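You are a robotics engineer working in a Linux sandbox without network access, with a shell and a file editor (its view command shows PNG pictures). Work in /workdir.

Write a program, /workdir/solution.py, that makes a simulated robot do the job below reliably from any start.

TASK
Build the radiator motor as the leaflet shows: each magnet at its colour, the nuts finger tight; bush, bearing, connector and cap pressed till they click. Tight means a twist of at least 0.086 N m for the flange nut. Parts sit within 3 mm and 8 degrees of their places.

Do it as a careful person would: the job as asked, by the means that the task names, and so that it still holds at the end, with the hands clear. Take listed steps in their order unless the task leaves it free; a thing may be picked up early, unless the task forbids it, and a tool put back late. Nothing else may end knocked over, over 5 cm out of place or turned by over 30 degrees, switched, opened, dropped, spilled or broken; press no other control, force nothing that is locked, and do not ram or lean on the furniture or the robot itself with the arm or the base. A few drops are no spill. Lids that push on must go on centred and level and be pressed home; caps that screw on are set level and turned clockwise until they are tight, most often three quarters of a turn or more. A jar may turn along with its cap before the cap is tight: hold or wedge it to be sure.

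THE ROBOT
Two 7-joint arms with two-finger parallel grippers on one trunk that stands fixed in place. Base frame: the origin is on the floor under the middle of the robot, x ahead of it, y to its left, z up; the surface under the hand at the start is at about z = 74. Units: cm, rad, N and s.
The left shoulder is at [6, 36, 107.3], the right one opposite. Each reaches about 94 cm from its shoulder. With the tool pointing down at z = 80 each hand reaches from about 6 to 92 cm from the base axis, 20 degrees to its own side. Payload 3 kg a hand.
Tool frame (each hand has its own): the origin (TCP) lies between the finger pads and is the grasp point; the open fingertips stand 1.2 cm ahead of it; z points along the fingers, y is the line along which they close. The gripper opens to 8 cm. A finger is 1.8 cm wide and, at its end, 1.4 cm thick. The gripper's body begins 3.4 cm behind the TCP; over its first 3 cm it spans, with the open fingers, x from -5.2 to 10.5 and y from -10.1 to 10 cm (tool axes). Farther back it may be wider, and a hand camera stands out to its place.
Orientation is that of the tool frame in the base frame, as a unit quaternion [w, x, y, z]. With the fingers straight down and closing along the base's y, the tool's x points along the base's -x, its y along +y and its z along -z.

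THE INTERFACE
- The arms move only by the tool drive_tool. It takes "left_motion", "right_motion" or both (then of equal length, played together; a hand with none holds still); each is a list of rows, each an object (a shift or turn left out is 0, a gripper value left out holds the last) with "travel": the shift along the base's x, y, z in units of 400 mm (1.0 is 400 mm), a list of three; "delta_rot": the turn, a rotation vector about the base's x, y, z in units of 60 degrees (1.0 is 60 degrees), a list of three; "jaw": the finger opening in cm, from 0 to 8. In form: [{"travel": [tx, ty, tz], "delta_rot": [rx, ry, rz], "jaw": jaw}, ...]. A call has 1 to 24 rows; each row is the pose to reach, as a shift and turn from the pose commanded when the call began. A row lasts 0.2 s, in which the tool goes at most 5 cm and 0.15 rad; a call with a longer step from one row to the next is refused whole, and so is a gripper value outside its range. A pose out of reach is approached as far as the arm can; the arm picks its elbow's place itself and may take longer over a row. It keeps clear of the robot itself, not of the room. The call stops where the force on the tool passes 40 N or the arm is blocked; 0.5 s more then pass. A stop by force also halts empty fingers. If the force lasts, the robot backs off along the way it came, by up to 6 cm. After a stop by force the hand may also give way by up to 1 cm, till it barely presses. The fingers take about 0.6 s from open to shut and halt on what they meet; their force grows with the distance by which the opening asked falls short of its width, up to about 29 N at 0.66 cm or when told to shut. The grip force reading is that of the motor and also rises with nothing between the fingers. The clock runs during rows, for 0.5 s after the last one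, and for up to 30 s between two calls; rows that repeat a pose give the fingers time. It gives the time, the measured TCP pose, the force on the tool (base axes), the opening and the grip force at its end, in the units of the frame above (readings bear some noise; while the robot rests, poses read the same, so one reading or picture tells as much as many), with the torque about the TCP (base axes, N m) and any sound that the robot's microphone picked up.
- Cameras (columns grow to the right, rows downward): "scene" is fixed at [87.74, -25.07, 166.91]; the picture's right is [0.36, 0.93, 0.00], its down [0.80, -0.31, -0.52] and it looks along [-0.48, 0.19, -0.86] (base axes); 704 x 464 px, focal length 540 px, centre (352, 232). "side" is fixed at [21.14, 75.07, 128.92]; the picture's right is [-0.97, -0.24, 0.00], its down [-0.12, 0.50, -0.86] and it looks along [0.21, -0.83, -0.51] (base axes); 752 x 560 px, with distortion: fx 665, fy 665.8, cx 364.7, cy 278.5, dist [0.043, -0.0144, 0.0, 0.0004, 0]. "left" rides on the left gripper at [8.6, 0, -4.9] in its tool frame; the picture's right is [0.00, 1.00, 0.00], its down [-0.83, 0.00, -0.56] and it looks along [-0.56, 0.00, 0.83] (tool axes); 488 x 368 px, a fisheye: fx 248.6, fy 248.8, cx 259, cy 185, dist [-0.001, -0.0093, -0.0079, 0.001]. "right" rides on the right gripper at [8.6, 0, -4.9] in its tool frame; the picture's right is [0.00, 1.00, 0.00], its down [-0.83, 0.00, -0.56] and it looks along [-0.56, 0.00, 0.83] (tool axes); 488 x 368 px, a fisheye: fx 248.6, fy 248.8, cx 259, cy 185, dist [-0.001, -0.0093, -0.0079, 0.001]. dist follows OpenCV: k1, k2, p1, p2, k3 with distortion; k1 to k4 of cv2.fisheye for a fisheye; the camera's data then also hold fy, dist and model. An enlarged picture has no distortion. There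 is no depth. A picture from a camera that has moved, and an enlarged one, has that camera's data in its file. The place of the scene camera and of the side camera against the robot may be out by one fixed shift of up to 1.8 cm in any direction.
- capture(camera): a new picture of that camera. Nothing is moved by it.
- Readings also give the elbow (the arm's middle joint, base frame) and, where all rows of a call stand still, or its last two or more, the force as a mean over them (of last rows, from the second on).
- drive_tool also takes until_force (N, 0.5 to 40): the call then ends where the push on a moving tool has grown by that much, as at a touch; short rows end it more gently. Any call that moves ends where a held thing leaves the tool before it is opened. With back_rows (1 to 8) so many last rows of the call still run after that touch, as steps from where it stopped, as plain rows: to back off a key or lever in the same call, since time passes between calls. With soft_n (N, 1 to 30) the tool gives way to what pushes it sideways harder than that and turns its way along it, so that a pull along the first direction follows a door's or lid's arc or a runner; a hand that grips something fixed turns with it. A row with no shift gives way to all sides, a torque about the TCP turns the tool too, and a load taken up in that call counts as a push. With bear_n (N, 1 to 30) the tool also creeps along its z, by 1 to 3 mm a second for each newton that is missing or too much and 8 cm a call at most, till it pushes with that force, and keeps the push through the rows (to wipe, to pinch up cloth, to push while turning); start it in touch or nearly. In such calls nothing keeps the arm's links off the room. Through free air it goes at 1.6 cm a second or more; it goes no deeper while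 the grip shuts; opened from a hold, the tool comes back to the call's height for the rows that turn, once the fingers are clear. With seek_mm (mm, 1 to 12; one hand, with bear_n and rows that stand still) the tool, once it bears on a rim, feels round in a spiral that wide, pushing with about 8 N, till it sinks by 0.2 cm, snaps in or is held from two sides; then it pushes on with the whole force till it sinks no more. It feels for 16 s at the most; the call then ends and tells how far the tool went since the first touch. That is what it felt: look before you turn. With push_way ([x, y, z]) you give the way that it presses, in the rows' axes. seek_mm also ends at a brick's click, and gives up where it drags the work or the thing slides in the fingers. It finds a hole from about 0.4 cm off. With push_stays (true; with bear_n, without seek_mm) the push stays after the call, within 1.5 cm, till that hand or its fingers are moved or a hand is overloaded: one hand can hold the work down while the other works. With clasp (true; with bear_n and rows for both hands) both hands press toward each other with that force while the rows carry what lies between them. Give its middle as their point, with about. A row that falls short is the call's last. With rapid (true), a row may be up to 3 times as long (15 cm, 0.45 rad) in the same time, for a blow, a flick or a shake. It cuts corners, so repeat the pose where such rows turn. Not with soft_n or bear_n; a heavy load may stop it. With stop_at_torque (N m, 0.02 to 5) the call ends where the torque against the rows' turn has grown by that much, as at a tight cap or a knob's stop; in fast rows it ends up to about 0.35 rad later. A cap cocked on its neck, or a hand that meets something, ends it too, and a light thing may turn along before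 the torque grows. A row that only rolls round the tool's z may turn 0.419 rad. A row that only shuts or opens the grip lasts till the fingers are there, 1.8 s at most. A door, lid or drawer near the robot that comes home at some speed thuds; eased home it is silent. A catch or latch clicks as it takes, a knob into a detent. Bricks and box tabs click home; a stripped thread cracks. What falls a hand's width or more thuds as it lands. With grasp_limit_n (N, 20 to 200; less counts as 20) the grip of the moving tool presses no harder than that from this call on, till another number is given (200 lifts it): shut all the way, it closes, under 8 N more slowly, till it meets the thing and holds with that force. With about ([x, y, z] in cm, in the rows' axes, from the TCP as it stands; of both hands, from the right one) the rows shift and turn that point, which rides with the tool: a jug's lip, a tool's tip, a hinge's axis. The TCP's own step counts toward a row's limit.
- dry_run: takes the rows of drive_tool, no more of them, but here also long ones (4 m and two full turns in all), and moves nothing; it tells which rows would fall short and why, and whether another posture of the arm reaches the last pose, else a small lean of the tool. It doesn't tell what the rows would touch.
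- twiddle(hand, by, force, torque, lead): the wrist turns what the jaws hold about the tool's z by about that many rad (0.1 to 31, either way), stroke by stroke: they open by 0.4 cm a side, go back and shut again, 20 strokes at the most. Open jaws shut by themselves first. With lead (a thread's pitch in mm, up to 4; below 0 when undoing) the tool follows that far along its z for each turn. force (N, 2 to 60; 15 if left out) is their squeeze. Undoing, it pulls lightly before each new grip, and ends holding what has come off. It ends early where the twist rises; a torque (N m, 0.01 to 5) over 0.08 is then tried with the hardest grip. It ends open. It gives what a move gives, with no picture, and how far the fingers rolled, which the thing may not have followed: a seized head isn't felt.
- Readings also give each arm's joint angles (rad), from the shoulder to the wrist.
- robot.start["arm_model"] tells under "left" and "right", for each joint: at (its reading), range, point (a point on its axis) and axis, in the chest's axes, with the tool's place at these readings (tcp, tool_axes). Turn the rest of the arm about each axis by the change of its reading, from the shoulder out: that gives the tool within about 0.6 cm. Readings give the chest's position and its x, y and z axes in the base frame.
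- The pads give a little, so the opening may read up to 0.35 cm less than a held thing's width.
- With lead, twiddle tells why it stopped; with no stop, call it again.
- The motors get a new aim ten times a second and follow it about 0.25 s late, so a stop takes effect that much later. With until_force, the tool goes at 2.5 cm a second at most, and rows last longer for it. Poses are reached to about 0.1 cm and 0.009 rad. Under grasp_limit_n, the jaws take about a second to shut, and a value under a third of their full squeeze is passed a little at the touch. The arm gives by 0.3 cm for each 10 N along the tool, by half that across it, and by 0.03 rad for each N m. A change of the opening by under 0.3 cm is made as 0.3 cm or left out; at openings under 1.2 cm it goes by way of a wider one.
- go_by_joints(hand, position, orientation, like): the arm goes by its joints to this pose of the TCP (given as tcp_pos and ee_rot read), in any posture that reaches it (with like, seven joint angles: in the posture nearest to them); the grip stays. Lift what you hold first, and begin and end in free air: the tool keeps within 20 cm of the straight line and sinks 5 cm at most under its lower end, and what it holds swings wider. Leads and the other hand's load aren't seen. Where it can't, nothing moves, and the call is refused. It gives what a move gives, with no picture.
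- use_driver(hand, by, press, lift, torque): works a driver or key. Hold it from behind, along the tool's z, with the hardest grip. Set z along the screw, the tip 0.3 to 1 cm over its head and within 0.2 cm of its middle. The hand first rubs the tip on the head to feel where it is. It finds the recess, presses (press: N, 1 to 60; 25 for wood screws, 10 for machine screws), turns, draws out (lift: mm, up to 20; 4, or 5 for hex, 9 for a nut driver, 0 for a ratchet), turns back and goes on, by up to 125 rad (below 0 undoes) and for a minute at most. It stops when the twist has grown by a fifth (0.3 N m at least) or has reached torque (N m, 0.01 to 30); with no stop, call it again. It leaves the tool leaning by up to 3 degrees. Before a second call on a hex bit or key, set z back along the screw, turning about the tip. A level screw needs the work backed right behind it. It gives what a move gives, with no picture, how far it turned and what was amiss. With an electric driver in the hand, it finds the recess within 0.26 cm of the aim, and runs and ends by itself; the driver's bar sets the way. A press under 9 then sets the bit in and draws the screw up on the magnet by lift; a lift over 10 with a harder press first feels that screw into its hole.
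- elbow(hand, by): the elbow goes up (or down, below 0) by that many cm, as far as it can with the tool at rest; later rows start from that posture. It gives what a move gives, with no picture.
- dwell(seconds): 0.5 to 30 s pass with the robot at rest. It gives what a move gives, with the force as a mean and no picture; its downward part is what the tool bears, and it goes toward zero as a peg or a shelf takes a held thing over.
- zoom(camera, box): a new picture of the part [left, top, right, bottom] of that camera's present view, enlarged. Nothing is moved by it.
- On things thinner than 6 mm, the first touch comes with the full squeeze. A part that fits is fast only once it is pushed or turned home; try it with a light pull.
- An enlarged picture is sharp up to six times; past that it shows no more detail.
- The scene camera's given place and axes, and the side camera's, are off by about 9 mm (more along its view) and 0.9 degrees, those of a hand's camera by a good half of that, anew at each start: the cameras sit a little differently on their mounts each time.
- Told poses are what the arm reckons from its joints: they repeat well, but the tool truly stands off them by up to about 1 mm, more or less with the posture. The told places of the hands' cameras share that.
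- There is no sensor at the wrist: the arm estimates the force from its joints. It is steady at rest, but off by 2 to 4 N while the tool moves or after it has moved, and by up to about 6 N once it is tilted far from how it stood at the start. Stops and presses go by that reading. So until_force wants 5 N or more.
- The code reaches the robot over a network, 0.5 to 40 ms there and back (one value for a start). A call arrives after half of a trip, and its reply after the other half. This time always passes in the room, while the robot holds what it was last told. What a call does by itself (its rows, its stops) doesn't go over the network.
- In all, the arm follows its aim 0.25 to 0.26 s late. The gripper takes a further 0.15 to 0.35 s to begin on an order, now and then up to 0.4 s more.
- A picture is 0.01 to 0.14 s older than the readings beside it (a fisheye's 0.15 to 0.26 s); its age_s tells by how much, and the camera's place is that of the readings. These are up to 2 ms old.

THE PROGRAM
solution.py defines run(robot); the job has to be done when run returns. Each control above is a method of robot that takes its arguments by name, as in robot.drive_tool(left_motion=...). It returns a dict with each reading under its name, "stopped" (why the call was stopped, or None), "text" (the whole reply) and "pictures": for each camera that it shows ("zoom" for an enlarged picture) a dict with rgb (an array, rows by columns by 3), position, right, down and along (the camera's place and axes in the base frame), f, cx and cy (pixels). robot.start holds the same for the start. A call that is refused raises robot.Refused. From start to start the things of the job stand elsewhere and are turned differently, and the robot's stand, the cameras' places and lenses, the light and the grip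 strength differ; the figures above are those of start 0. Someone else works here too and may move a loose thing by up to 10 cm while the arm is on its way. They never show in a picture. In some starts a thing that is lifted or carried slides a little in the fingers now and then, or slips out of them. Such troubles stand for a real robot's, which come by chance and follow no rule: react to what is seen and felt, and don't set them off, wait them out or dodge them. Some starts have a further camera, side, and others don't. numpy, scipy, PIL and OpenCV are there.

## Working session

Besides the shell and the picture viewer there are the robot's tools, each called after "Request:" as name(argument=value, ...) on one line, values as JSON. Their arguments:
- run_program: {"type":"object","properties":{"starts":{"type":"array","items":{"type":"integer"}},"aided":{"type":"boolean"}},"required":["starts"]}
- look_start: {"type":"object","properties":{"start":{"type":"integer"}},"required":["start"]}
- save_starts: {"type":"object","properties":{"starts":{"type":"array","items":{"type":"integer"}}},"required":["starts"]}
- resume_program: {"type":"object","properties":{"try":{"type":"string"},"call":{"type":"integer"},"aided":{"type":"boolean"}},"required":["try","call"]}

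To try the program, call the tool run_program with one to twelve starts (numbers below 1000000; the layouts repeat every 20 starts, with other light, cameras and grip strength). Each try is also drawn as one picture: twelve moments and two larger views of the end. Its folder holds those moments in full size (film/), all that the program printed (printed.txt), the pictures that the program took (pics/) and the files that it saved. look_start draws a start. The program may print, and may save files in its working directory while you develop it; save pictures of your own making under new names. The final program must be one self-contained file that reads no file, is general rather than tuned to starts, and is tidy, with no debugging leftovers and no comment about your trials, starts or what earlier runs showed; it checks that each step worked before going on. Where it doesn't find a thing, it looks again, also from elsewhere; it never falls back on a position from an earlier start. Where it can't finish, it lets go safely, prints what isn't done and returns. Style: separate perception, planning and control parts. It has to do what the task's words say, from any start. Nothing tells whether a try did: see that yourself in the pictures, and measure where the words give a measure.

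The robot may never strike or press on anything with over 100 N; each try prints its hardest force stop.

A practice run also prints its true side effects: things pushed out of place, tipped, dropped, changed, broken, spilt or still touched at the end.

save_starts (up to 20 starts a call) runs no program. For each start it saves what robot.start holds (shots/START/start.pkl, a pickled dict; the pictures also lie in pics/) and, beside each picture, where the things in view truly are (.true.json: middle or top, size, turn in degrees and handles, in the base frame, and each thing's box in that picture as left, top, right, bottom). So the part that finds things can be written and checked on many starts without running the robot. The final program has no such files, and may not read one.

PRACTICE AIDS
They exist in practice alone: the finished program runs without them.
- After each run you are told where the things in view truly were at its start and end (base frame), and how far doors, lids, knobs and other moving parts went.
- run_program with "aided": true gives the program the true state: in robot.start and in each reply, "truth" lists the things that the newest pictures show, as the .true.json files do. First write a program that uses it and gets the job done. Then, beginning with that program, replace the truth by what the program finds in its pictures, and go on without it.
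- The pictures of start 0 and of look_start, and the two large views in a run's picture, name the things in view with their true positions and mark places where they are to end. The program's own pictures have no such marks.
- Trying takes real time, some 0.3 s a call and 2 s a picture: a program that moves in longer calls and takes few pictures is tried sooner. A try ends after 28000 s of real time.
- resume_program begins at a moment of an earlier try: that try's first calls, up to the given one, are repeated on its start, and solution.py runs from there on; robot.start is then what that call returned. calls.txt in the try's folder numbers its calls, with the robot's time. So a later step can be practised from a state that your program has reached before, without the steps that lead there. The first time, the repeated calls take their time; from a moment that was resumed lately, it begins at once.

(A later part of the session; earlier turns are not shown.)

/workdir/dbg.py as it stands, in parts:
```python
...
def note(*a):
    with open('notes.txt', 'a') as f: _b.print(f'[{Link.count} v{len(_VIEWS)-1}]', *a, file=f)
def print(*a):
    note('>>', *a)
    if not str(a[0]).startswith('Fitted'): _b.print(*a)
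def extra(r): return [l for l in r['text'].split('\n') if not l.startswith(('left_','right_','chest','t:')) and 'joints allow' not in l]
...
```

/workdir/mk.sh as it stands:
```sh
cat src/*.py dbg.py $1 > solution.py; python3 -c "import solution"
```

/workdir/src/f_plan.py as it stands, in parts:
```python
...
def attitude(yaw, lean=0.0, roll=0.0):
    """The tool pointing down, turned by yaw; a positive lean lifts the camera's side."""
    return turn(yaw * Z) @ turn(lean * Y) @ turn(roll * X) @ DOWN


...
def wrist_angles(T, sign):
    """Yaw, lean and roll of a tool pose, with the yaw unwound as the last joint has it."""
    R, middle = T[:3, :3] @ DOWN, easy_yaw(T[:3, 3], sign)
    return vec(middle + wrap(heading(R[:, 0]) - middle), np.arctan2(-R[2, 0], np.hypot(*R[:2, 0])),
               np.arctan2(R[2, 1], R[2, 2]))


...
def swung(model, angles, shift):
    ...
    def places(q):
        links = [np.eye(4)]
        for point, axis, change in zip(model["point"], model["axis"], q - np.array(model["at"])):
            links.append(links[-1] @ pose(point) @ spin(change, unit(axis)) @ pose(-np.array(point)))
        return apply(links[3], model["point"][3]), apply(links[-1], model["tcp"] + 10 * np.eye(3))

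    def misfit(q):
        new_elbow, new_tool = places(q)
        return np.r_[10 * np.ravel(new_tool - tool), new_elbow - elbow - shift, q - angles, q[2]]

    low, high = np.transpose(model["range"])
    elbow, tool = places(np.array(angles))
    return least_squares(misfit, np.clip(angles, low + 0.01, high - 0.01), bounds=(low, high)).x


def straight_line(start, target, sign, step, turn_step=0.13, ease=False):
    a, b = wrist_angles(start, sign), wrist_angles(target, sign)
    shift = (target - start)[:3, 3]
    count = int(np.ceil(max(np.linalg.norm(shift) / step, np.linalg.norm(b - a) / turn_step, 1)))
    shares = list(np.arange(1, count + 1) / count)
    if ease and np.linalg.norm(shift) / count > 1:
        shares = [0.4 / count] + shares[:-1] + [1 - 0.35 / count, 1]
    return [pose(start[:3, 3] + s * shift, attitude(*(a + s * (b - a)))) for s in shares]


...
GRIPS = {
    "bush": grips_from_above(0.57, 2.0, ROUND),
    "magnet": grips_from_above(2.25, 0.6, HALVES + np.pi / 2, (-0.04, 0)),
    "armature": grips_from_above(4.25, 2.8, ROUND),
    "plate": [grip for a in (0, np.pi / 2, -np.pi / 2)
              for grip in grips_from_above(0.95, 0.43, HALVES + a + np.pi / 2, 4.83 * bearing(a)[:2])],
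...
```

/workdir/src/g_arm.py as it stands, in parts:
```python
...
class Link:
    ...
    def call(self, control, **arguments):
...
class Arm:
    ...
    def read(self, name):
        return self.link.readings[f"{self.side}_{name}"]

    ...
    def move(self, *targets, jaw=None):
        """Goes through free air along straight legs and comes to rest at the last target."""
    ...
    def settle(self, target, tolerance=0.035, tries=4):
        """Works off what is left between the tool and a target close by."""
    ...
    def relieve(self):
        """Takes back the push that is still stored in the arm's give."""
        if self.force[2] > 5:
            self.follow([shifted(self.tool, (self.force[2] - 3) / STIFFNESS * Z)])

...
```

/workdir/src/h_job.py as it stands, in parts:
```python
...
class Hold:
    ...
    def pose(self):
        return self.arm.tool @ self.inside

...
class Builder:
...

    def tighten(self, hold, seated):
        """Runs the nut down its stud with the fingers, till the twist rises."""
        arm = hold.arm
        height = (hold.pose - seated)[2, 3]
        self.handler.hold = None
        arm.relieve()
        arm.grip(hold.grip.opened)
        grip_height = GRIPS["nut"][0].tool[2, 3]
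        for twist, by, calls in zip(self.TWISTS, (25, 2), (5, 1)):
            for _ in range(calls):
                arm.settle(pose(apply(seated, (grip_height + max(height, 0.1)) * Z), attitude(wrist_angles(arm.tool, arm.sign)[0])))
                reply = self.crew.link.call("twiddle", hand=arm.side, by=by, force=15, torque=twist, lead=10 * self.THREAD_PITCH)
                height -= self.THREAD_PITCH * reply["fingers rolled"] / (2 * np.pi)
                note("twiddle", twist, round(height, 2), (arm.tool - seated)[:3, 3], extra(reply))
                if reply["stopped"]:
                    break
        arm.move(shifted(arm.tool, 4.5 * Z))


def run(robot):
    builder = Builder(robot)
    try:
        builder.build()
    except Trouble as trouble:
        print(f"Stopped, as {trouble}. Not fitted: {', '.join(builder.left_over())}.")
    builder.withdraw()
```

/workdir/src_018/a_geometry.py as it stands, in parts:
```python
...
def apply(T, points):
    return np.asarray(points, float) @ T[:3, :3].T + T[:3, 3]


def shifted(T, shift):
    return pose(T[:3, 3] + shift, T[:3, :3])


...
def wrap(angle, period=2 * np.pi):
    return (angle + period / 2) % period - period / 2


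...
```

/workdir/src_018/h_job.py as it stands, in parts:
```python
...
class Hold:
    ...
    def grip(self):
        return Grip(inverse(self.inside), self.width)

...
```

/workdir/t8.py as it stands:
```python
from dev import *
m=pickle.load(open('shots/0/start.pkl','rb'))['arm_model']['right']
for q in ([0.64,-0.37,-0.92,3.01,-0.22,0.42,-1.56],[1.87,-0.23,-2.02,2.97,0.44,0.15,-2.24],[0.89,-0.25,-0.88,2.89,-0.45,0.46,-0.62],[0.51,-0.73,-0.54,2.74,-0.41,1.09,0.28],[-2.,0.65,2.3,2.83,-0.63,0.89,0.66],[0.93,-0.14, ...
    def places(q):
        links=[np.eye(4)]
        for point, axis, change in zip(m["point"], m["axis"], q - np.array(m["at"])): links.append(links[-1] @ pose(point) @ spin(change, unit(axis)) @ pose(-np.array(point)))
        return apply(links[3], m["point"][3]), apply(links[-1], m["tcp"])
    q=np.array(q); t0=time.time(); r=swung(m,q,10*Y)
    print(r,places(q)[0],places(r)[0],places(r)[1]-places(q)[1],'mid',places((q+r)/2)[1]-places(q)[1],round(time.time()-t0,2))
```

```bash
cd /workdir && python3 - <<'E'
exec(open('/dev/stdin').read()) if False else None
open('ed.py','w').write('''def sub(f,a,b,n=1):
    f='/workdir/src/'+f if '/' not in f else f
    s=open(f).read(); assert s.count(a)>=1,(f,a); open(f,'w').write(s.replace(a,b,n))
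def cut(f,a,b,new):
    f='/workdir/src/'+f if '/' not in f else f
    s=open(f).read(); i=s.index(a); j=s.index(b,i) if b else len(s); open(f,'w').write(s[:i]+new+s[j:])
''')
from ed import *
cut('f_plan.py','    def misfit(q):\n        new_elbow','def straight_line','''    def misfit(q):
        new_elbow, new_tool = places(q)
        dip = min((places((q + angles) / 2)[1] - tool)[:, 2].mean(), 0)
        return np.r_[10 * np.ravel(new_tool - tool), new_elbow - elbow - shift, 0.5 * (q - angles), 2 * q[2], dip]

    low, high = np.transpose(model["range"])
    elbow, tool = places(np.array(angles))
    untwisted = np.r_[wrap(angles[0] + angles[2]), angles[1] * np.cos(angles[2]), 0, angles[3:]]
    return min((least_squares(misfit, np.clip(seed, low + 0.01, high - 0.01), bounds=(low, high))
                for seed in (angles, untwisted)), key=lambda result: result.cost).x


''')
cut('h_job.py','    def tighten(','def run(robot)','''    def tighten(self, hold, seated):
        """Runs the nut down its stud with the fingers till it is tight; a nut that jams on the way is eased back."""
        arm = hold.arm
        self.handler.hold = None
        arm.relieve()
        arm.grip(hold.grip.opened)
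        height, tight = (hold.pose - seated)[2, 3], False
        for _ in range(6):
            height, stopped = self.turn_nut(arm, seated, height, 25, self.TWISTS[0])
            if stopped and height > 0.3:
                height, _ = self.turn_nut(arm, seated, height, -4, self.TWISTS[1])
            elif stopped:
                self.turn_nut(arm, seated, height, 2, self.TWISTS[1])
                tight = True
                break
        arm.move(shifted(arm.tool, 4.5 * Z))
        if not tight:
            print("A nut could not be felt to go tight.")

    def turn_nut(self, arm, seated, height, by, twist):
        """Turns a nut that stands that high over its seat; returns its new height and whether the twist rose."""
        place = apply(seated, (GRIPS["nut"][0].tool[2, 3] + max(height, 0.1)) * Z)
        arm.settle(pose(place, attitude(wrist_angles(arm.tool, arm.sign)[0])))
        reply = self.crew.link.call("twiddle", hand=arm.side, by=by, force=15, torque=twist,
                                    lead=np.sign(by) * 10 * self.THREAD_PITCH)
        height -= np.sign(by) * self.THREAD_PITCH * abs(reply["fingers rolled"]) / (2 * np.pi)
        note("twiddle", twist, round(height, 2), (arm.tool - seated)[:3, 3], extra(reply))
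        if by < 0:
            arm.grip(GRIPS["nut"][0].opened)
        return height, "twist" in (reply["stopped"] or "")


''')
E
python3 t8.py && python3 t7.py 20 23 25 2>&1 | cut -c1-160 | grep -v "^\[\| | "
```

```text
[-0.107 -0.254  0.052  2.994  0.511  0.462 -2.047] [  4.494 -45.307  31.272] [  6.091 -35.576  32.66 ] [-0.001 -0.007  0.016] mid [ 0.57  -0.604  1.007] 0.08
[ 0.43   0.117 -0.398  2.887  1.129  0.358 -2.72 ] [ 16.257 -44.03   29.954] [ 17.566 -34.21   30.494] [-0.    -0.002  0.008] mid [ 2.698 -1.734  3.483] 0.1
[-0.309 -0.195  0.49   2.903  0.219  0.427 -1.083] [  9.229 -42.12   31.921] [  8.169 -32.609  32.414] [ 0.003  0.002 -0.007] mid [ 0.854 -0.009  1.587] 0.09
[ 0.056 -0.638 -0.102  2.757 -0.084  1.017  0.01 ] [ -5.717 -47.416  28.27 ] [ -6.156 -37.52   30.278] [-0.     0.    -0.001] mid [-0.113 -0.021  0.603] 0.06
[-2.362  0.507  2.697  2.854 -0.313  0.784  0.425] [  5.465 -51.973  28.488] [  2.212 -44.745  31.244] [0.005 0.    0.005] mid [ 0.053 -0.032  0.52 ] 0.11
[-1.506 -0.13   1.262  2.751  0.306  0.44  -1.048] [ 11.045 -42.537  31.602] [ 13.746 -33.88   31.661] [-0.014 -0.004  0.028] mid [ 1.561 -0.566  3.715] 0.17
== 20 [51.98 -2.  ] [ 90. 270.] [52.   -2.01]
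Counter({'nut': 4, 'brush': 3, 'red magnet': 2, 'blue magnet': 2, 'shield': 1, 'plate': 1, 'armature': 1, 'connector': 1, 'stand': 1, 'cap': 1, 'bush': 1, 'spac
   red magnet [32.7 13.8 74.6] 85  tip -9.3 w2.88 [-170.    0.   -5.] rel 0 [40. 14.] 0.3
   blue magnet [31.8 20.  75.3] 0  tip 2.4 w0.60 [-57.   8.  -0.] rel 8 [40. 19.] 0.3
   brush [ 53.6 -22.1  75.4] 0  tip 2.4 w2.02 [75. -0.  0.] rel 0 [ 50. -26.] 0.5
   spacer [ 31.2 -32.4  74.2] 0  tip 1.6 w1.70 [15. 16. -0.] rel 16 [ 40. -32.] 0.7
   nut [ 33.7 -44.2  74.4] 0  tip 2.3 w1.21 [27. 16. -0.] rel 16 [ 40. -32.] 0.5
   nut [ 33.1 -27.8  74.3] 0  tip 2.3 w1.21 [34. 16. -0.] rel 16 [ 40. -28.] 0.5
   nut [ 30.8 -19.6  74.4] 0  tip 2.3 w1.21 [34. 16. -0.] rel 16 [ 40. -26.] 0.5
   connector [ 32.8 -13.2  74.6] 99  tip -8.6 w2.60 [-2.  0.  9.] rel 0 [ 40. -14.] 0.6
== 23 [47.22  2.98] [ 90. 270.] [47.24  3.  ]
Counter({'brush': 4, 'nut': 4, 'red magnet': 2, 'blue magnet': 2, 'shield': 1, 'plate': 1, 'connector': 1, 'armature': 1, 'cap': 1, 'spacer': 1, 'bush': 1, 'bea
   blue magnet [27.3 23.7 75.5] 0  tip 2.1 w0.60 [11. 24. -0.] rel 24 [35. 19.] 0.3
   blue magnet [35.7 27.5 76.4] 0  low 0.26 0.0
   brush [28.4  5.  74.6] 0  tip 1.9 w0.88 [-41.  -0.   0.] rel 0 [35. 12.] 0.7
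   brush [ 35.1 -36.1  74.6] 0  tip 2.1 w0.88 [ 4.  8. -0.] rel 8 [ 41. -19.] 0.5
   brush [ 27.6 -18.2  74.6] 0  tip 2.1 w2.02 [151. -24.  -0.] rel -24 [ 41. -17.] 0.5
   cap [ 27.2 -26.2  74.5] 0  tip 2.2 w4.00 [30. 24. -0.] rel 24 [ 37. -25.] 1.1
   connector [35.1  2.4 75.6] 97  tip -8.8 w2.60 [-21.  -8.  -7.] rel 0 [35. 11.] 1.6
== 25 [52.14 -1.95] [ 90. 270.] [52.12 -1.84]
Counter({'nut': 4, 'brush': 3, 'red magnet': 2, 'blue magnet': 2, 'shield': 1, 'plate': 1, 'armature': 1, 'cap': 1, 'connector': 1, 'stand': 1, 'bearing': 1, 'b
   red magnet [51.7 40.8 75.5] 0  NO GRIP 0.2
   brush [ 49.6 -41.6  74.7] 177  tip -9.1 w0.88 [ 89. -24.   2.] rel 48 [ 51. -31.] 0.6
   brush [ 58.2 -39.4  74.6] 0  tip 2.4 w2.02 [95. -0.  0.] rel 0 [ 56. -32.] 0.5
   brush [ 31.7 -26.8  74.6] 0  tip 1.9 w2.02 [100.  24.  -0.] rel 24 [ 40. -26.] 0.5
   nut [ 39.9 -40.5  74.7] 93  tip -6.4 w1.56 [-42. -16.   0.] rel 56 [ 41. -31.] 0.3
   cap [ 31.3 -32.3  74.6] 0  tip 2.3 w4.00 [30. 24. -0.] rel 24 [ 40. -32.] 1.1
   connector [ 65.9 -34.1  75.2] 92  NO GRIP 0.4
```

```bash
cd /workdir && ls && wc -l src/*.py dbg.py && sh mk.sh && python3 -c "import solution"
```

```text
T007.pkl
base.py
cache
cal0.pkl
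cal1.pkl
dbg.py
dev.py
e1.py
e2.py
e3.py
ed.py
m.txt
mk.sh
mont.py
mosaic.py
pics
rp.py
runs
shots
solution.py
src
src_017
src_018
start0
t1.py
t2.py
t3.py
t3.sh
t4.py
t5.py
t6.py
t7.py
t8.py
t9.py
truth.py
vv.py
x.py
   273 src/a_geometry.py
   140 src/b_shapes.py
   234 src/c_fit.py
    72 src/d_know.py
   377 src/e_find.py
   403 src/f_plan.py
   159 src/g_arm.py
   597 src/h_job.py
    38 dbg.py
  2293 total
```

```bash
cd /workdir && cat src/h_job.py
```

```text
# =============================================================================
# Control: both arms over the bench
# =============================================================================

class Crew:
    """The two arms, of which one works over the bench while the other waits at its side."""

    ELBOW_ROOM = 20  # from the wall: the elbow's own bulk and what it may drift in one stage

    def __init__(self, robot):
        self.link = Link(robot)
        self.arms = [Arm(self.link, side) for side in ("left", "right")]
        self.bench = self.busy = None

    @property
    def cruise(self):
        return self.bench.housing[2, 3] + CRUISE

    def space(self, arm, without=None):
        return Space(self.bench.bodies(without), arm.sign)

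    def arms_for(self, point):
        """The arms that may work at a point, the handier first."""
        arms = [arm for arm in self.arms if arm.sign * point[1] > -16]
        return sorted(arms, key=lambda arm: -arm.sign * point[1] - 6 * (arm is self.busy))

    def park(self, arm):
        self.steer(arm, pose((40, 38 * arm.sign, 104), attitude(0)), WIDE_OPEN)

    def claim(self, arm):
        """Sends the other arm aside."""
        if self.busy not in (None, arm):
            self.park(self.busy)
        self.busy = arm

    def travel(self, arm, target, jaw=None, hang=0.0):
        """Takes an arm to a target over the bench; a held part hangs that far below the fingers."""
        self.claim(arm)
        self.steer(arm, target, jaw, hang)

    def steer(self, arm, target, jaw=None, hang=0.0):
        if self.bench is None:
            return arm.move(shifted(arm.tool, max(106 - arm.tool[2, 3], 0) * Z), target, jaw=jaw)
        legs = route(arm.tool, target, max(arm.opening, jaw or 0), self.space(arm), self.cruise + hang)
        if legs is None:
            raise Trouble(f"there is no free way for the {arm.side} hand")
        up, across, down = legs
        if arm.error(up[-1])[0] > 1:
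            arm.move(*up)
        least_y = self.bench.housing[1, 3] + WALL_Y + self.ELBOW_ROOM
        for start, end in zip(across, across[1:]):
            # Near the wall the way is made in short stages, as the elbow drifts while the hand turns.
            poses = path([start, end], arm.sign)
            stages = -(-len(poses) // (11 if arm.read("elbow")[1] < least_y + 9 else 48))
            for k in range(1, stages + 1):
                arm.mind_elbow(least_y)
                arm.move(poses[k * len(poses) // stages - 1], jaw=jaw)
        arm.mind_elbow(least_y)
        if arm.error(target)[0] > 0.3 or jaw is not None and abs(jaw - arm.opening) > 0.3:
            arm.move(*down, jaw=jaw)


class Scout:
    """Goes and looks: at the bench, at loose parts and at the motor."""

    # Middles, in the housing's frame, of the patches in which the bench is searched.
    PATCHES = ((-12, 8), (14, 8), (14, 36), (-12, 36), (-12, -18), (17, -18), (17, -45), (-12, -45))

    def __init__(self, crew):
        self.crew = crew
        self.red_marks = None
        self.puzzles = []  # places of things that stood out but were not recognised

    @property
    def bench(self):
        return self.crew.bench

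    def survey(self):
        """Finds the housing and the leaflet, calibrates both cameras and lists the loose parts."""
        crew = self.crew
        left, right = crew.arms
        crew.park(right)
        crew.park(left)
        (left_pose, left_views), (right_pose, right_views) = map(self.calibrate, crew.arms)
        left.bias = (right_pose - left_pose)[:3, 3]
        for view in left_views:
            view.tool = shifted(view.tool, left.bias)
            view.set_mount(left.mount)
        housing = pose(right_pose[:3, 3], turn(heading(left_pose[:3, 0] + right_pose[:3, 0]) * Z))
        crew.bench = Bench(housing, find_leaflet([left_views[0], right_views[0]], housing).pose)
        self.red_marks = red_marks(left_views[1:] + right_views[1:], housing)
        note("bench", show(housing), show(crew.bench.leaflet), left.bias, self.red_marks)
        self.sweep(self.PATCHES[4:] + self.PATCHES[:4], 33)

    def overview(self, arm):
        """A wide view of the bench and the housing's rough pose in it."""
        for x, y, height in ((50, 0, 41), (46, 10, 38), (46, -10, 38), (42, 0, 45)):
            point = vec(x, y, TABLE_HEIGHT + MAT_HEIGHT)
            self.crew.travel(arm, viewpoint(point, height, 0, 26 * DEG, CAMERA_LEAN - 26 * DEG))
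            view = arm.look(point, 30)
            housing = find_housing(view, point[2])
            if housing is not None:
                return view, housing
        raise Trouble("the housing was not found")

    def calibrate(self, arm):
        """Sets the arm's camera mount; returns the housing's pose as that arm reckons it, and the views."""
        overview, housing = self.overview(arm)
        if self.bench is None:
            self.crew.bench = Bench(housing, find_leaflet([overview], housing).pose)
        for offset in (0, 15, -15):
            middle, views = apply(housing, 3 * Z), []
            for yaw, lean, distance in ((0, 34, 26), (-45, 5, 22), (45, -5, 22), (135, 5, 22)):
                self.crew.travel(arm, viewpoint(middle, distance, arm.sign * (offset - yaw) * DEG, lean * DEG), WIDE_OPEN)
                views.append(arm.look(middle, 8.5))
            arm.mount, housing, match = calibrate(views, housing)
            note("calibrated", arm.side, show(housing), round(match, 2))
            if match > 0.45:
                housing[2, 3] = self.feel_level(arm, housing)
                arm.mount, housing, match = calibrate(views, housing, 0.02)
                note("recalibrated", arm.side, show(housing), round(match, 2), show(inverse(MOUNT) @ arm.mount))
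                overview.set_mount(arm.mount)
                return housing, [overview] + views
        raise Trouble(f"the {arm.side} camera could not be calibrated")

    def feel_level(self, arm, housing):
        """The mat's height in the arm's reckoning, from a light touch of the fingertips on the housing's rim."""
        tool = pose(apply(housing, (-4.96, 0, RIM + TIP)), attitude(0))
        self.crew.travel(arm, shifted(tool, 1.5 * Z), 0)
        touched = not arm.creep(-2.4 * Z, 0.8, 6)
        if touched:
            arm.press(7)
        error = (arm.tool - tool)[2, 3]
        note("felt", touched, error, arm.force)
        arm.move(shifted(tool, 3 * Z))
        return housing[2, 3] + (error if touched and abs(error) < 0.6 else 0)

    def go_over(self, arm, point, distance, yaw=None, without=None):
        """Takes the camera to where it looks down on a point."""
        yaw = heading(point - SHOULDERS[arm.sign]) - arm.sign * 0.3 if yaw is None else yaw
        self.crew.claim(arm)
        tools = lookouts(point, distance, yaw, self.crew.space(arm, without), self.crew.cruise - 1.5)
        for tool in itertools.islice(tools, 6):
            if arm.reaches(tool):
                return self.crew.travel(arm, tool, WIDE_OPEN)
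        raise Trouble(f"the {arm.side} camera cannot get a view")

    def explore(self, arm, point, half, name=None):
        """Brings the list of things round a point up to date; returns the new ones.

        With a name, it looks no further than the close neighbours once such a part is found.
        """
        bench, tried = self.bench, []
        scan = Scan(arm.look(point, half), bench)
        for thing in scan.missing(bench.loose):
            note("gone", thing.name, thing.middle)
            bench.loose.remove(thing)
        found = scan.recognise(scan.zone(point, 1.3 * half), LOOKS[:2])
        bench.loose += found
        while len(tried) < 16:
            within = 6 if any(thing.name == name for thing in found) else 1.5 * half
            blobs = ranked((-flat_distance(place, point), place, reach) for place, reach in scan.blobs()
                           if all(flat_distance(place, other) > 1 for other in tried))
            if not blobs or -blobs[0][0] > within:
                break
            _, place, reach = blobs[0]
            tried.append(place)
            close = Scan(arm.look(place, np.clip(reach + 1.8, 3.3, 10)), bench)
            close.hide([(thing.shape, thing.pose) for thing in bench.loose], 0.3)
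            things = close.recognise(close.zone(place, reach + 0.7))
            scan.hide([(thing.shape, thing.pose) for thing in things], 0.4)
            found += things
            bench.loose += things
            self.puzzles = [other for other in self.puzzles if flat_distance(other, place) > 2]
            if not things:
                note("puzzle", place, round(reach, 1))
                self.puzzles.append(place)
        note("found", *[f"{t.name} {t.middle.round(1)} t{t.tilt / DEG:.0f} {t.score:.2f};" for t in found])
        return found

    def sweep(self, patches, distance, name=None, yaw=None):
        """Explores patches of the bench, till a part of that name is known."""
        for x, y in patches:
            point = apply(self.bench.housing, (x, y, 0))
            arm = self.crew.arms_for(point)[0]
            try:
                self.go_over(arm, point, distance, yaw)
                self.explore(arm, point, 0.53 * distance)
            except Trouble as trouble:
                print(f"A patch of the bench was left out: {trouble}.")
            if any(thing.name == name for thing in self.bench.loose):
                return

    def find(self, name):
        """The known parts of a name; if there is none, the bench is searched again, from other places too."""
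        grid = [(x, y) for y in range(-50, 50, 16) for x in (-15, 1, 21) if x < 10 or abs(y) > 15]
        for patches, distance, yaw in (([], 0, None), (self.PATCHES, 31, 0.5), ([], 0, -0.5), (grid, 21, None)):
            parts = [thing for thing in self.bench.loose if thing.name == name]
            if not parts:
                note("searching", name, len(self.puzzles))
                puzzles = [self.bench.local(place)[:2] for place in self.puzzles[::-1][:12]]
                self.sweep(patches or puzzles, distance or 20, name, yaw)
                parts = [thing for thing in self.bench.loose if thing.name == name]
            if parts:
                return parts
        raise Trouble(f"no {name} was found")

    def inspect(self, arm, thing, yaw):
        """Looks for a thing afresh from close above; returns it as it lies now, or None if it is not there."""
        try:
            self.go_over(arm, thing.middle, 20 + 1.3 * max(thing.shape.radius - 3, 0), yaw, thing)
        finally:
            self.bench.loose.remove(thing)
        found = self.explore(arm, thing.middle, 13, thing.name)
        near = ranked((5 - flat_distance(other.middle, thing.middle), other) for other in found if other.name == thing.name)
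        if not near or near[0][0] < 0:
            return None
        thing = near[0][1]
        if thing.name not in LOOKS[-1][1]:
            thing.views = [arm.look(thing.middle, thing.shape.radius + 1.5)]
            others = self.bench.near(thing.middle, 10, thing)
            thing.pose = locate(thing.views, thing.kind, thing.middle, 0.7, self.bench, others, thing.pose).pose
        note("top", thing.name, show(thing.pose), round(thing.tilt / DEG))
        return thing

    def confirm(self, arm, thing):
        """Refines a thing's pose with a slanting view from the waiting hand; returns whether it held."""
        views = thing.views[:1] + [arm.look(thing.middle, thing.shape.radius + 1)]
        others = self.bench.near(thing.middle, 10, thing)
        if self.bench.on_motor(thing):
            found = fit_perched(views, thing.kind, thing.pose, others)
        else:
            found = locate(views, thing.kind, thing.middle, 0.5, self.bench, others, thing.pose)
        change = inverse(thing.pose) @ found.pose
        note("two", thing.name, show(found.pose), show(change), round(found.match, 2))
        if found.match < 0.3:
            raise Trouble(f"the {thing.name} is not where it was")
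        thing.pose = found.pose
        return np.linalg.norm(change[:3, 3]) < 0.8 and np.linalg.norm(turn_of(change[:3, :3])) < 12 * DEG

    def see_held(self, hold):
        """Updates the pose of a part in the hand."""
        arm, shape = hold.arm, hold.thing.shape
        middle = apply(hold.pose, shape.middle)
        view = arm.look(middle, shape.radius + 0.8)
        found = fit_held(view, shape, hold.inside, self.bench.near(middle, 8))
        inside = inverse(view.tool) @ found.pose
        note("held", (inside - hold.inside)[:3, 3], show(inside @ inverse(hold.inside))[3:], round(found.match, 2))
        if found.match < 0.25:
            raise Trouble(f"the {hold.thing.name} is not seen in the hand")
        hold.inside = inside

    def see_motor(self, arm, shape, T):
        """A view of the motor, which a part at T may hide, and the housing's pose in it."""
        view = arm.look(apply(self.bench.housing, 4 * Z), 8.5)
        found = fit_motor(view, self.bench, [(shape, T)])
        note("motor", show(inverse(self.bench.housing) @ found.pose), round(found.match, 2))
        return view, found.pose if found.match > 0.25 else self.bench.housing

    def check(self, arm, name, seat):
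        """Whether a part that was let go sits in its seat; if not, it is listed as loose again."""
        bench, thing = self.bench, Thing(name, self.bench.housing @ seat)
        view, housing = self.see_motor(arm, thing.shape, thing.pose)
        others = [(bench.motor(), housing)]
        found = fit_seated(view, thing.kind, housing @ seat, others)
        note("CHECK", name, show(inverse(housing @ seat) @ found.pose), round(found.match, 2))
        if not sits(found, housing @ seat):
            self.go_over(arm, thing.middle, 20, wrist_angles(arm.tool, arm.sign)[0] + np.pi / 2)
            thing.views = [arm.look(thing.middle, thing.shape.radius + 2), view]
            found = fit_perched(thing.views, thing.kind, found.pose, others)
            note("CHECK2", name, show(inverse(housing @ seat) @ found.pose), round(found.match, 2))
        if sits(found, housing @ seat):
            return True
        if found.match > 0.3:
            thing.pose = found.pose
            bench.loose.append(thing)
        return False


# =============================================================================
# Control: handling parts
# =============================================================================

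class Hold:
    """A part in a hand, with its pose in the tool frame."""

    def __init__(self, arm, thing, grip):
        self.arm, self.thing, self.grip = arm, thing, grip
        self.inside = inverse(arm.tool) @ thing.pose

    @property
    def pose(self):
        return self.arm.tool @ self.inside

    @property
    def hang(self):
        """How far the part reaches beyond the fingertips."""
        return max(apply(self.inside, self.thing.shape.points)[:, 2].max() - TIP, 0)

    @property
    def intact(self):
        least = self.grip.shut + 0.12 if self.thing.kind in SOFT else max(self.grip.width - 0.45, 0.15)
        return least < self.arm.opening < self.grip.width + 0.25

    def tool_for(self, T):
        return T @ inverse(self.inside)


class Handler:
    """Takes parts, sets them upright where needed, and lets them go."""

    def __init__(self, crew, scout):
        self.crew, self.scout = crew, scout
        self.hold = None

    @property
    def bench(self):
        return self.crew.bench

    def fetch(self, name, seats):
        """Takes a part of that name with a grip in which it can go to one of the seats."""
        thing, failures = None, 0
        for _ in range(24):
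            candidates = [thing] if thing else self.scout.find(name)
            try:
                if thing is None:
                    arm, thing = self.single_out(candidates, seats)
                    if thing is None:
                        continue
                grip, set_down = self.plan(arm, thing, seats)
                if self.approach(arm, thing, grip):
                    self.take(arm, thing, grip)
                    if set_down is None:
                        return self.hold
                    self.put_down(set_down)
                    thing = None
            except Trouble as trouble:
                print(f"The {name} has to be taken again: {trouble}.")
                self.recover()
                thing, failures = None, failures + 1
                if failures > 6:
                    break
        raise Trouble(f"the {name} could not be taken")

    def single_out(self, things, seats):
        """The arm and the part to go for, seen afresh; the part is None if it has gone from its place."""
        middle = self.bench.housing[:3, 3]
        options = []
        for thing in things:
            for rank, arm in enumerate(self.crew.arms_for(thing.middle)):
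                grips = Planner(self.bench, thing, arm.sign).direct_grips(seats)
                yaw = wrist_angles(thing.pose @ grips[0][1].tool, arm.sign)[0] if grips else None
                options.append((100 * bool(grips) - 15 * rank - flat_distance(thing.middle, middle), arm, thing, yaw))
        _, arm, thing, yaw = ranked(options)[0]
        if self.bench.on_motor(thing):
            return self.crew.busy, thing
        return arm, self.scout.inspect(arm, thing, yaw)

    def plan(self, arm, thing, seats):
        """A grip, and the tool's pose for setting the part down first if it cannot go straight to its seat."""
        planner = Planner(self.bench, thing, arm.sign)
        for _, grip in planner.direct_grips(seats)[:4]:
            if arm.reaches(thing.pose @ grip.tool):
                return grip, None
        for merit, grip, lean, height in planner.tipping_grips()[:12]:
            if arm.reaches(thing.pose @ grip.tool):
                for tool in itertools.islice(planner.set_downs(grip, lean, height), 10):
                    if planner.prospect(tool @ inverse(grip.tool), seats) and arm.reaches(thing.pose @ grip.tool, tool):
                        note("stand up", round(merit, 2), round(grip.width, 2), wrist_angles(thing.pose @ grip.tool, arm.sign) / DEG, tool[:3, 3], wrist_angles(tool, arm.sign) / DEG)
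                        return grip, tool
        raise Trouble("there is no room for the fingers")

    def approach(self, arm, thing, grip):
        """Brings the hand just short of a grip; returns whether the part proves to lie as the grip assumes."""
        waiting, wide = thing.pose @ grip.tool @ pose(-3.5 * Z), max(grip.opened, min(2 * thing.shape.radius, 4))
        self.crew.travel(arm, waiting, wide if self.crew.space(arm).room(waiting, wide) > 0.3 else grip.opened)
        return self.scout.confirm(arm, thing)

    def take(self, arm, thing, grip):
        tool = thing.pose @ grip.tool
        clear = min(TIP - apply(inverse(grip.tool), thing.shape.points)[:, 2].min() + 0.4, 3)
        arm.move(tool @ pose(-clear * Z), jaw=grip.opened)
        arm.settle(tool @ pose(-clear * Z), 0.06, 2)
        if not arm.creep((tool - arm.tool)[:3, 3], 2.0):
            note("blocked", (inverse(tool) @ arm.tool)[:3, 3], arm.force)
            arm.move(tool @ pose(-3.5 * Z))
            raise Trouble("the fingers met something on their way down")
        arm.settle(tool, 0.05, 2)
        note("at grasp", (inverse(tool) @ arm.tool)[:3, 3], arm.force, wrist_angles(tool, arm.sign) / DEG)
        hold = Hold(arm, thing, grip)
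        arm.grip(grip.shut)
        note("shut", arm.opening, arm.read("grasp_force"), arm.force)
        if not hold.intact:
            arm.grip(grip.opened)
            arm.move(tool @ pose(-3.5 * Z))
            raise Trouble("the fingers did not close on it as planned")
        self.bench.loose.remove(thing)
        self.hold = hold

    def let_go(self, back):
        """Takes the load off the hand, opens it and draws it back along the fingers."""
        hold, self.hold = self.hold, None
        hold.arm.relieve()
        hold.arm.grip(hold.grip.opened)
        hold.arm.move(hold.arm.tool @ pose(-back * Z))

    def put_down(self, tool):
        hold = self.hold
        arm, thing = hold.arm, hold.thing
        self.crew.travel(arm, shifted(tool, 1.5 * Z), hang=hold.hang)
        arm.creep((tool - arm.tool)[:3, 3], 1.2, 7)
        note("put down", (arm.tool - tool)[:3, 3], arm.force)
        thing.pose = hold.pose
        self.bench.loose.append(thing)
        self.let_go(3.5)

    def recover(self):
        """Frees the hand after a mishap: a part still held is set down, one that fell is looked for below."""
        hold = self.hold
        if hold is None:
            return
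        arm, thing = hold.arm, hold.thing
        if hold.intact:
            planner = Planner(self.bench, thing, arm.sign)
            grip = Grip(inverse(hold.inside), hold.grip.width)
            merit, *release = planner.release(hold.inside, release_leans(grip.width))
            for tool in itertools.islice(planner.set_downs(grip, *release), 8) if merit is not None else ():
                if arm.reaches(tool):
                    return self.put_down(tool)
        self.hold = None
        thing.pose = pose((*hold.pose[:2, 3], self.bench.housing[2, 3]))
        self.bench.loose.append(thing)


# =============================================================================
# Control: building the motor
# =============================================================================

class Builder:
    """Works through the leaflet."""

    # Offsets along the tool's x and y to try in turn; the camera judges a held part less well along x.
    PROBES = ((0, 0), (0, 0), (0.12, 0), (-0.12, 0), (0, 0.12), (0, -0.12), (0.24, 0), (-0.24, 0))
    TWISTS = (0.13, 0.15)  # N m, to run a nut down and to make sure of it
    THREAD_PITCH = 0.1

    def __init__(self, robot):
        self.crew = Crew(robot)
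        self.scout = Scout(self.crew)
        self.handler = Handler(self.crew, self.scout)
        self.steps = leaflet_steps(QUARTERS[:2])

    @property
    def bench(self):
        return self.crew.bench

    def build(self):
        self.scout.survey()
        self.steps = leaflet_steps(self.scout.red_marks)
        for name, seats in self.steps:
            while seats:
                self.add(name, seats)
                print(f"Fitted: {name}.")

    def left_over(self):
        return [f"{len(seats)} x {name}" for name, seats in self.steps if seats]

    def withdraw(self):
        """Sets down what is still held and takes the hands clear."""
        try:
            self.handler.recover()
            if self.crew.busy:
                self.crew.park(self.crew.busy)
        except Trouble as trouble:
            print(f"The hand could not be taken all the way back: {trouble}.")

    def add(self, name, seats):
        """Builds a part into one of the seats, and strikes that seat from the list."""
        for _ in range(6):
            hold = self.handler.fetch(name, seats)
            try:
                seat, index = self.offer(hold, seats)
                self.fasten(hold, seat)
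                if self.scout.check(hold.arm, name, seat):
                    self.bench.built.append(Thing(name, seat))
                    del seats[index]
                    return
                print(f"The {name} does not sit right yet.")
            except Trouble as trouble:
                print(f"The {name} did not go in: {trouble}.")
                self.handler.recover()
        raise Trouble(f"the {name} would not go in")

    def offer(self, hold, seats):
        """Carries the held part to the motor; returns its seat and that seat's index."""
        seatings = Planner(self.bench, hold.thing, hold.arm.sign).seatings(seats, hold.grip)
        if not seatings:
            raise Trouble("the hand has no room at the seat")
        _, seat, index = seatings[0]
        above = shifted(self.bench.housing @ seat, (WAYS[hold.thing.kind].entry + 1.2) * Z)
        self.crew.travel(hold.arm, hold.tool_for(above), hang=hold.hang)
        return seat, index

    def fasten(self, hold, seat):
        """Lowers the held part into its seat, makes it fast there and leaves the hand above it."""
        arm, kind, link = hold.arm, hold.thing.kind, self.crew.link
        snaps = link.snaps
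        seated = self.engage(hold, seat)
        if kind in SNAP_FITS:
            for force in (12, 21, 28):
                arm.press(force)
                note("press", force, (hold.pose - seated)[:3, 3], arm.force, link.snaps - snaps)
                if link.snaps > snaps:
                    break
        if kind == "nut":
            self.tighten(hold, seated)
        else:
            self.handler.let_go(4.5)
        if kind in SNAP_FITS and link.snaps == snaps:
            self.push_home(arm, hold.thing, seated, snaps)

    def engage(self, hold, seat):
        """Lowers the held part till it has entered its seat; returns the seat's pose as this arm sees it."""
        arm, way = hold.arm, WAYS[hold.thing.kind]
        for k, (x, y) in enumerate(self.PROBES):
            if k < 2 or not hold.intact:
                self.scout.see_held(hold)
                seated = self.scout.see_motor(arm, hold.thing.shape, hold.pose)[1] @ seat
            lowest = shifted(hold.tool_for(self.bench.housing @ seat), way.release * Z)
            if self.crew.space(arm).room(lowest, hold.grip.width) < -0.1:
                raise Trouble("it has slid too far in the fingers")
            tool = hold.tool_for(seated) @ pose((x, y, 0))
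            arm.settle(shifted(tool, (way.entry + 0.25) * Z))
            arm.creep(((tool - arm.tool)[2, 3] + way.release - 0.08) * Z, 1.0 if way.entry > 2 else 0.6)
            height = (arm.tool - tool)[2, 3]
            note("down", k, (arm.tool - tool)[:3, 3], arm.force, arm.opening)
            if height < way.engaged:
                return seated
            arm.move(shifted(tool, (way.entry + 0.6) * Z))
        raise Trouble("it stays on the edge of its seat")

    def push_home(self, arm, thing, seated, snaps):
        """Presses on a part with the fingertips till it clicks."""
        tool = pose(apply(seated, (thing.shape.points[:, 2].max() + TIP) * Z), attitude(wrist_angles(arm.tool, arm.sign)[0]))
        arm.move(shifted(tool, 3 * Z), jaw=1.3 if thing.kind == "bearing" else 0)
        arm.move(shifted(tool, 1.3 * Z))
        arm.creep(-1.4 * Z, 0.8)
        arm.press(20)
        arm.press(30)
        if self.crew.link.snaps == snaps:
            arm.creep(-0.25 * Z, 0.5, 12)
        note("pushed", (arm.tool - tool)[:3, 3], arm.force, self.crew.link.snaps - snaps)
        arm.relieve()
        arm.move(shifted(tool, 4 * Z))
        arm.grip(5)

    def tighten(self, hold, seated):
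        """Runs the nut down its stud with the fingers till it is tight; a nut that jams on the way is eased back."""
        arm = hold.arm
        self.handler.hold = None
        arm.relieve()
        arm.grip(hold.grip.opened)
        height, tight = (hold.pose - seated)[2, 3], False
        for _ in range(6):
            height, stopped = self.turn_nut(arm, seated, height, 25, self.TWISTS[0])
            if stopped and height > 0.3:
                height, _ = self.turn_nut(arm, seated, height, -4, self.TWISTS[1])
            elif stopped:
                self.turn_nut(arm, seated, height, 2, self.TWISTS[1])
                tight = True
                break
        arm.move(shifted(arm.tool, 4.5 * Z))
        if not tight:
            print("A nut could not be felt to go tight.")

    def turn_nut(self, arm, seated, height, by, twist):
        """Turns a nut that stands that high over its seat; returns its new height and whether the twist rose."""
        place = apply(seated, (GRIPS["nut"][0].tool[2, 3] + max(height, 0.1)) * Z)
        arm.settle(pose(place, attitude(wrist_angles(arm.tool, arm.sign)[0])))
        reply = self.crew.link.call("twiddle", hand=arm.side, by=by, force=15, torque=twist,
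                                    lead=np.sign(by) * 10 * self.THREAD_PITCH)
        height -= np.sign(by) * self.THREAD_PITCH * abs(reply["fingers rolled"]) / (2 * np.pi)
        note("twiddle", twist, round(height, 2), (arm.tool - seated)[:3, 3], extra(reply))
        if by < 0:
            arm.grip(GRIPS["nut"][0].opened)
        return height, "twist" in (reply["stopped"] or "")


def run(robot):
    builder = Builder(robot)
    try:
        builder.build()
    except Trouble as trouble:
        print(f"Stopped, as {trouble}. Not fitted: {', '.join(builder.left_over())}.")
    builder.withdraw()
```

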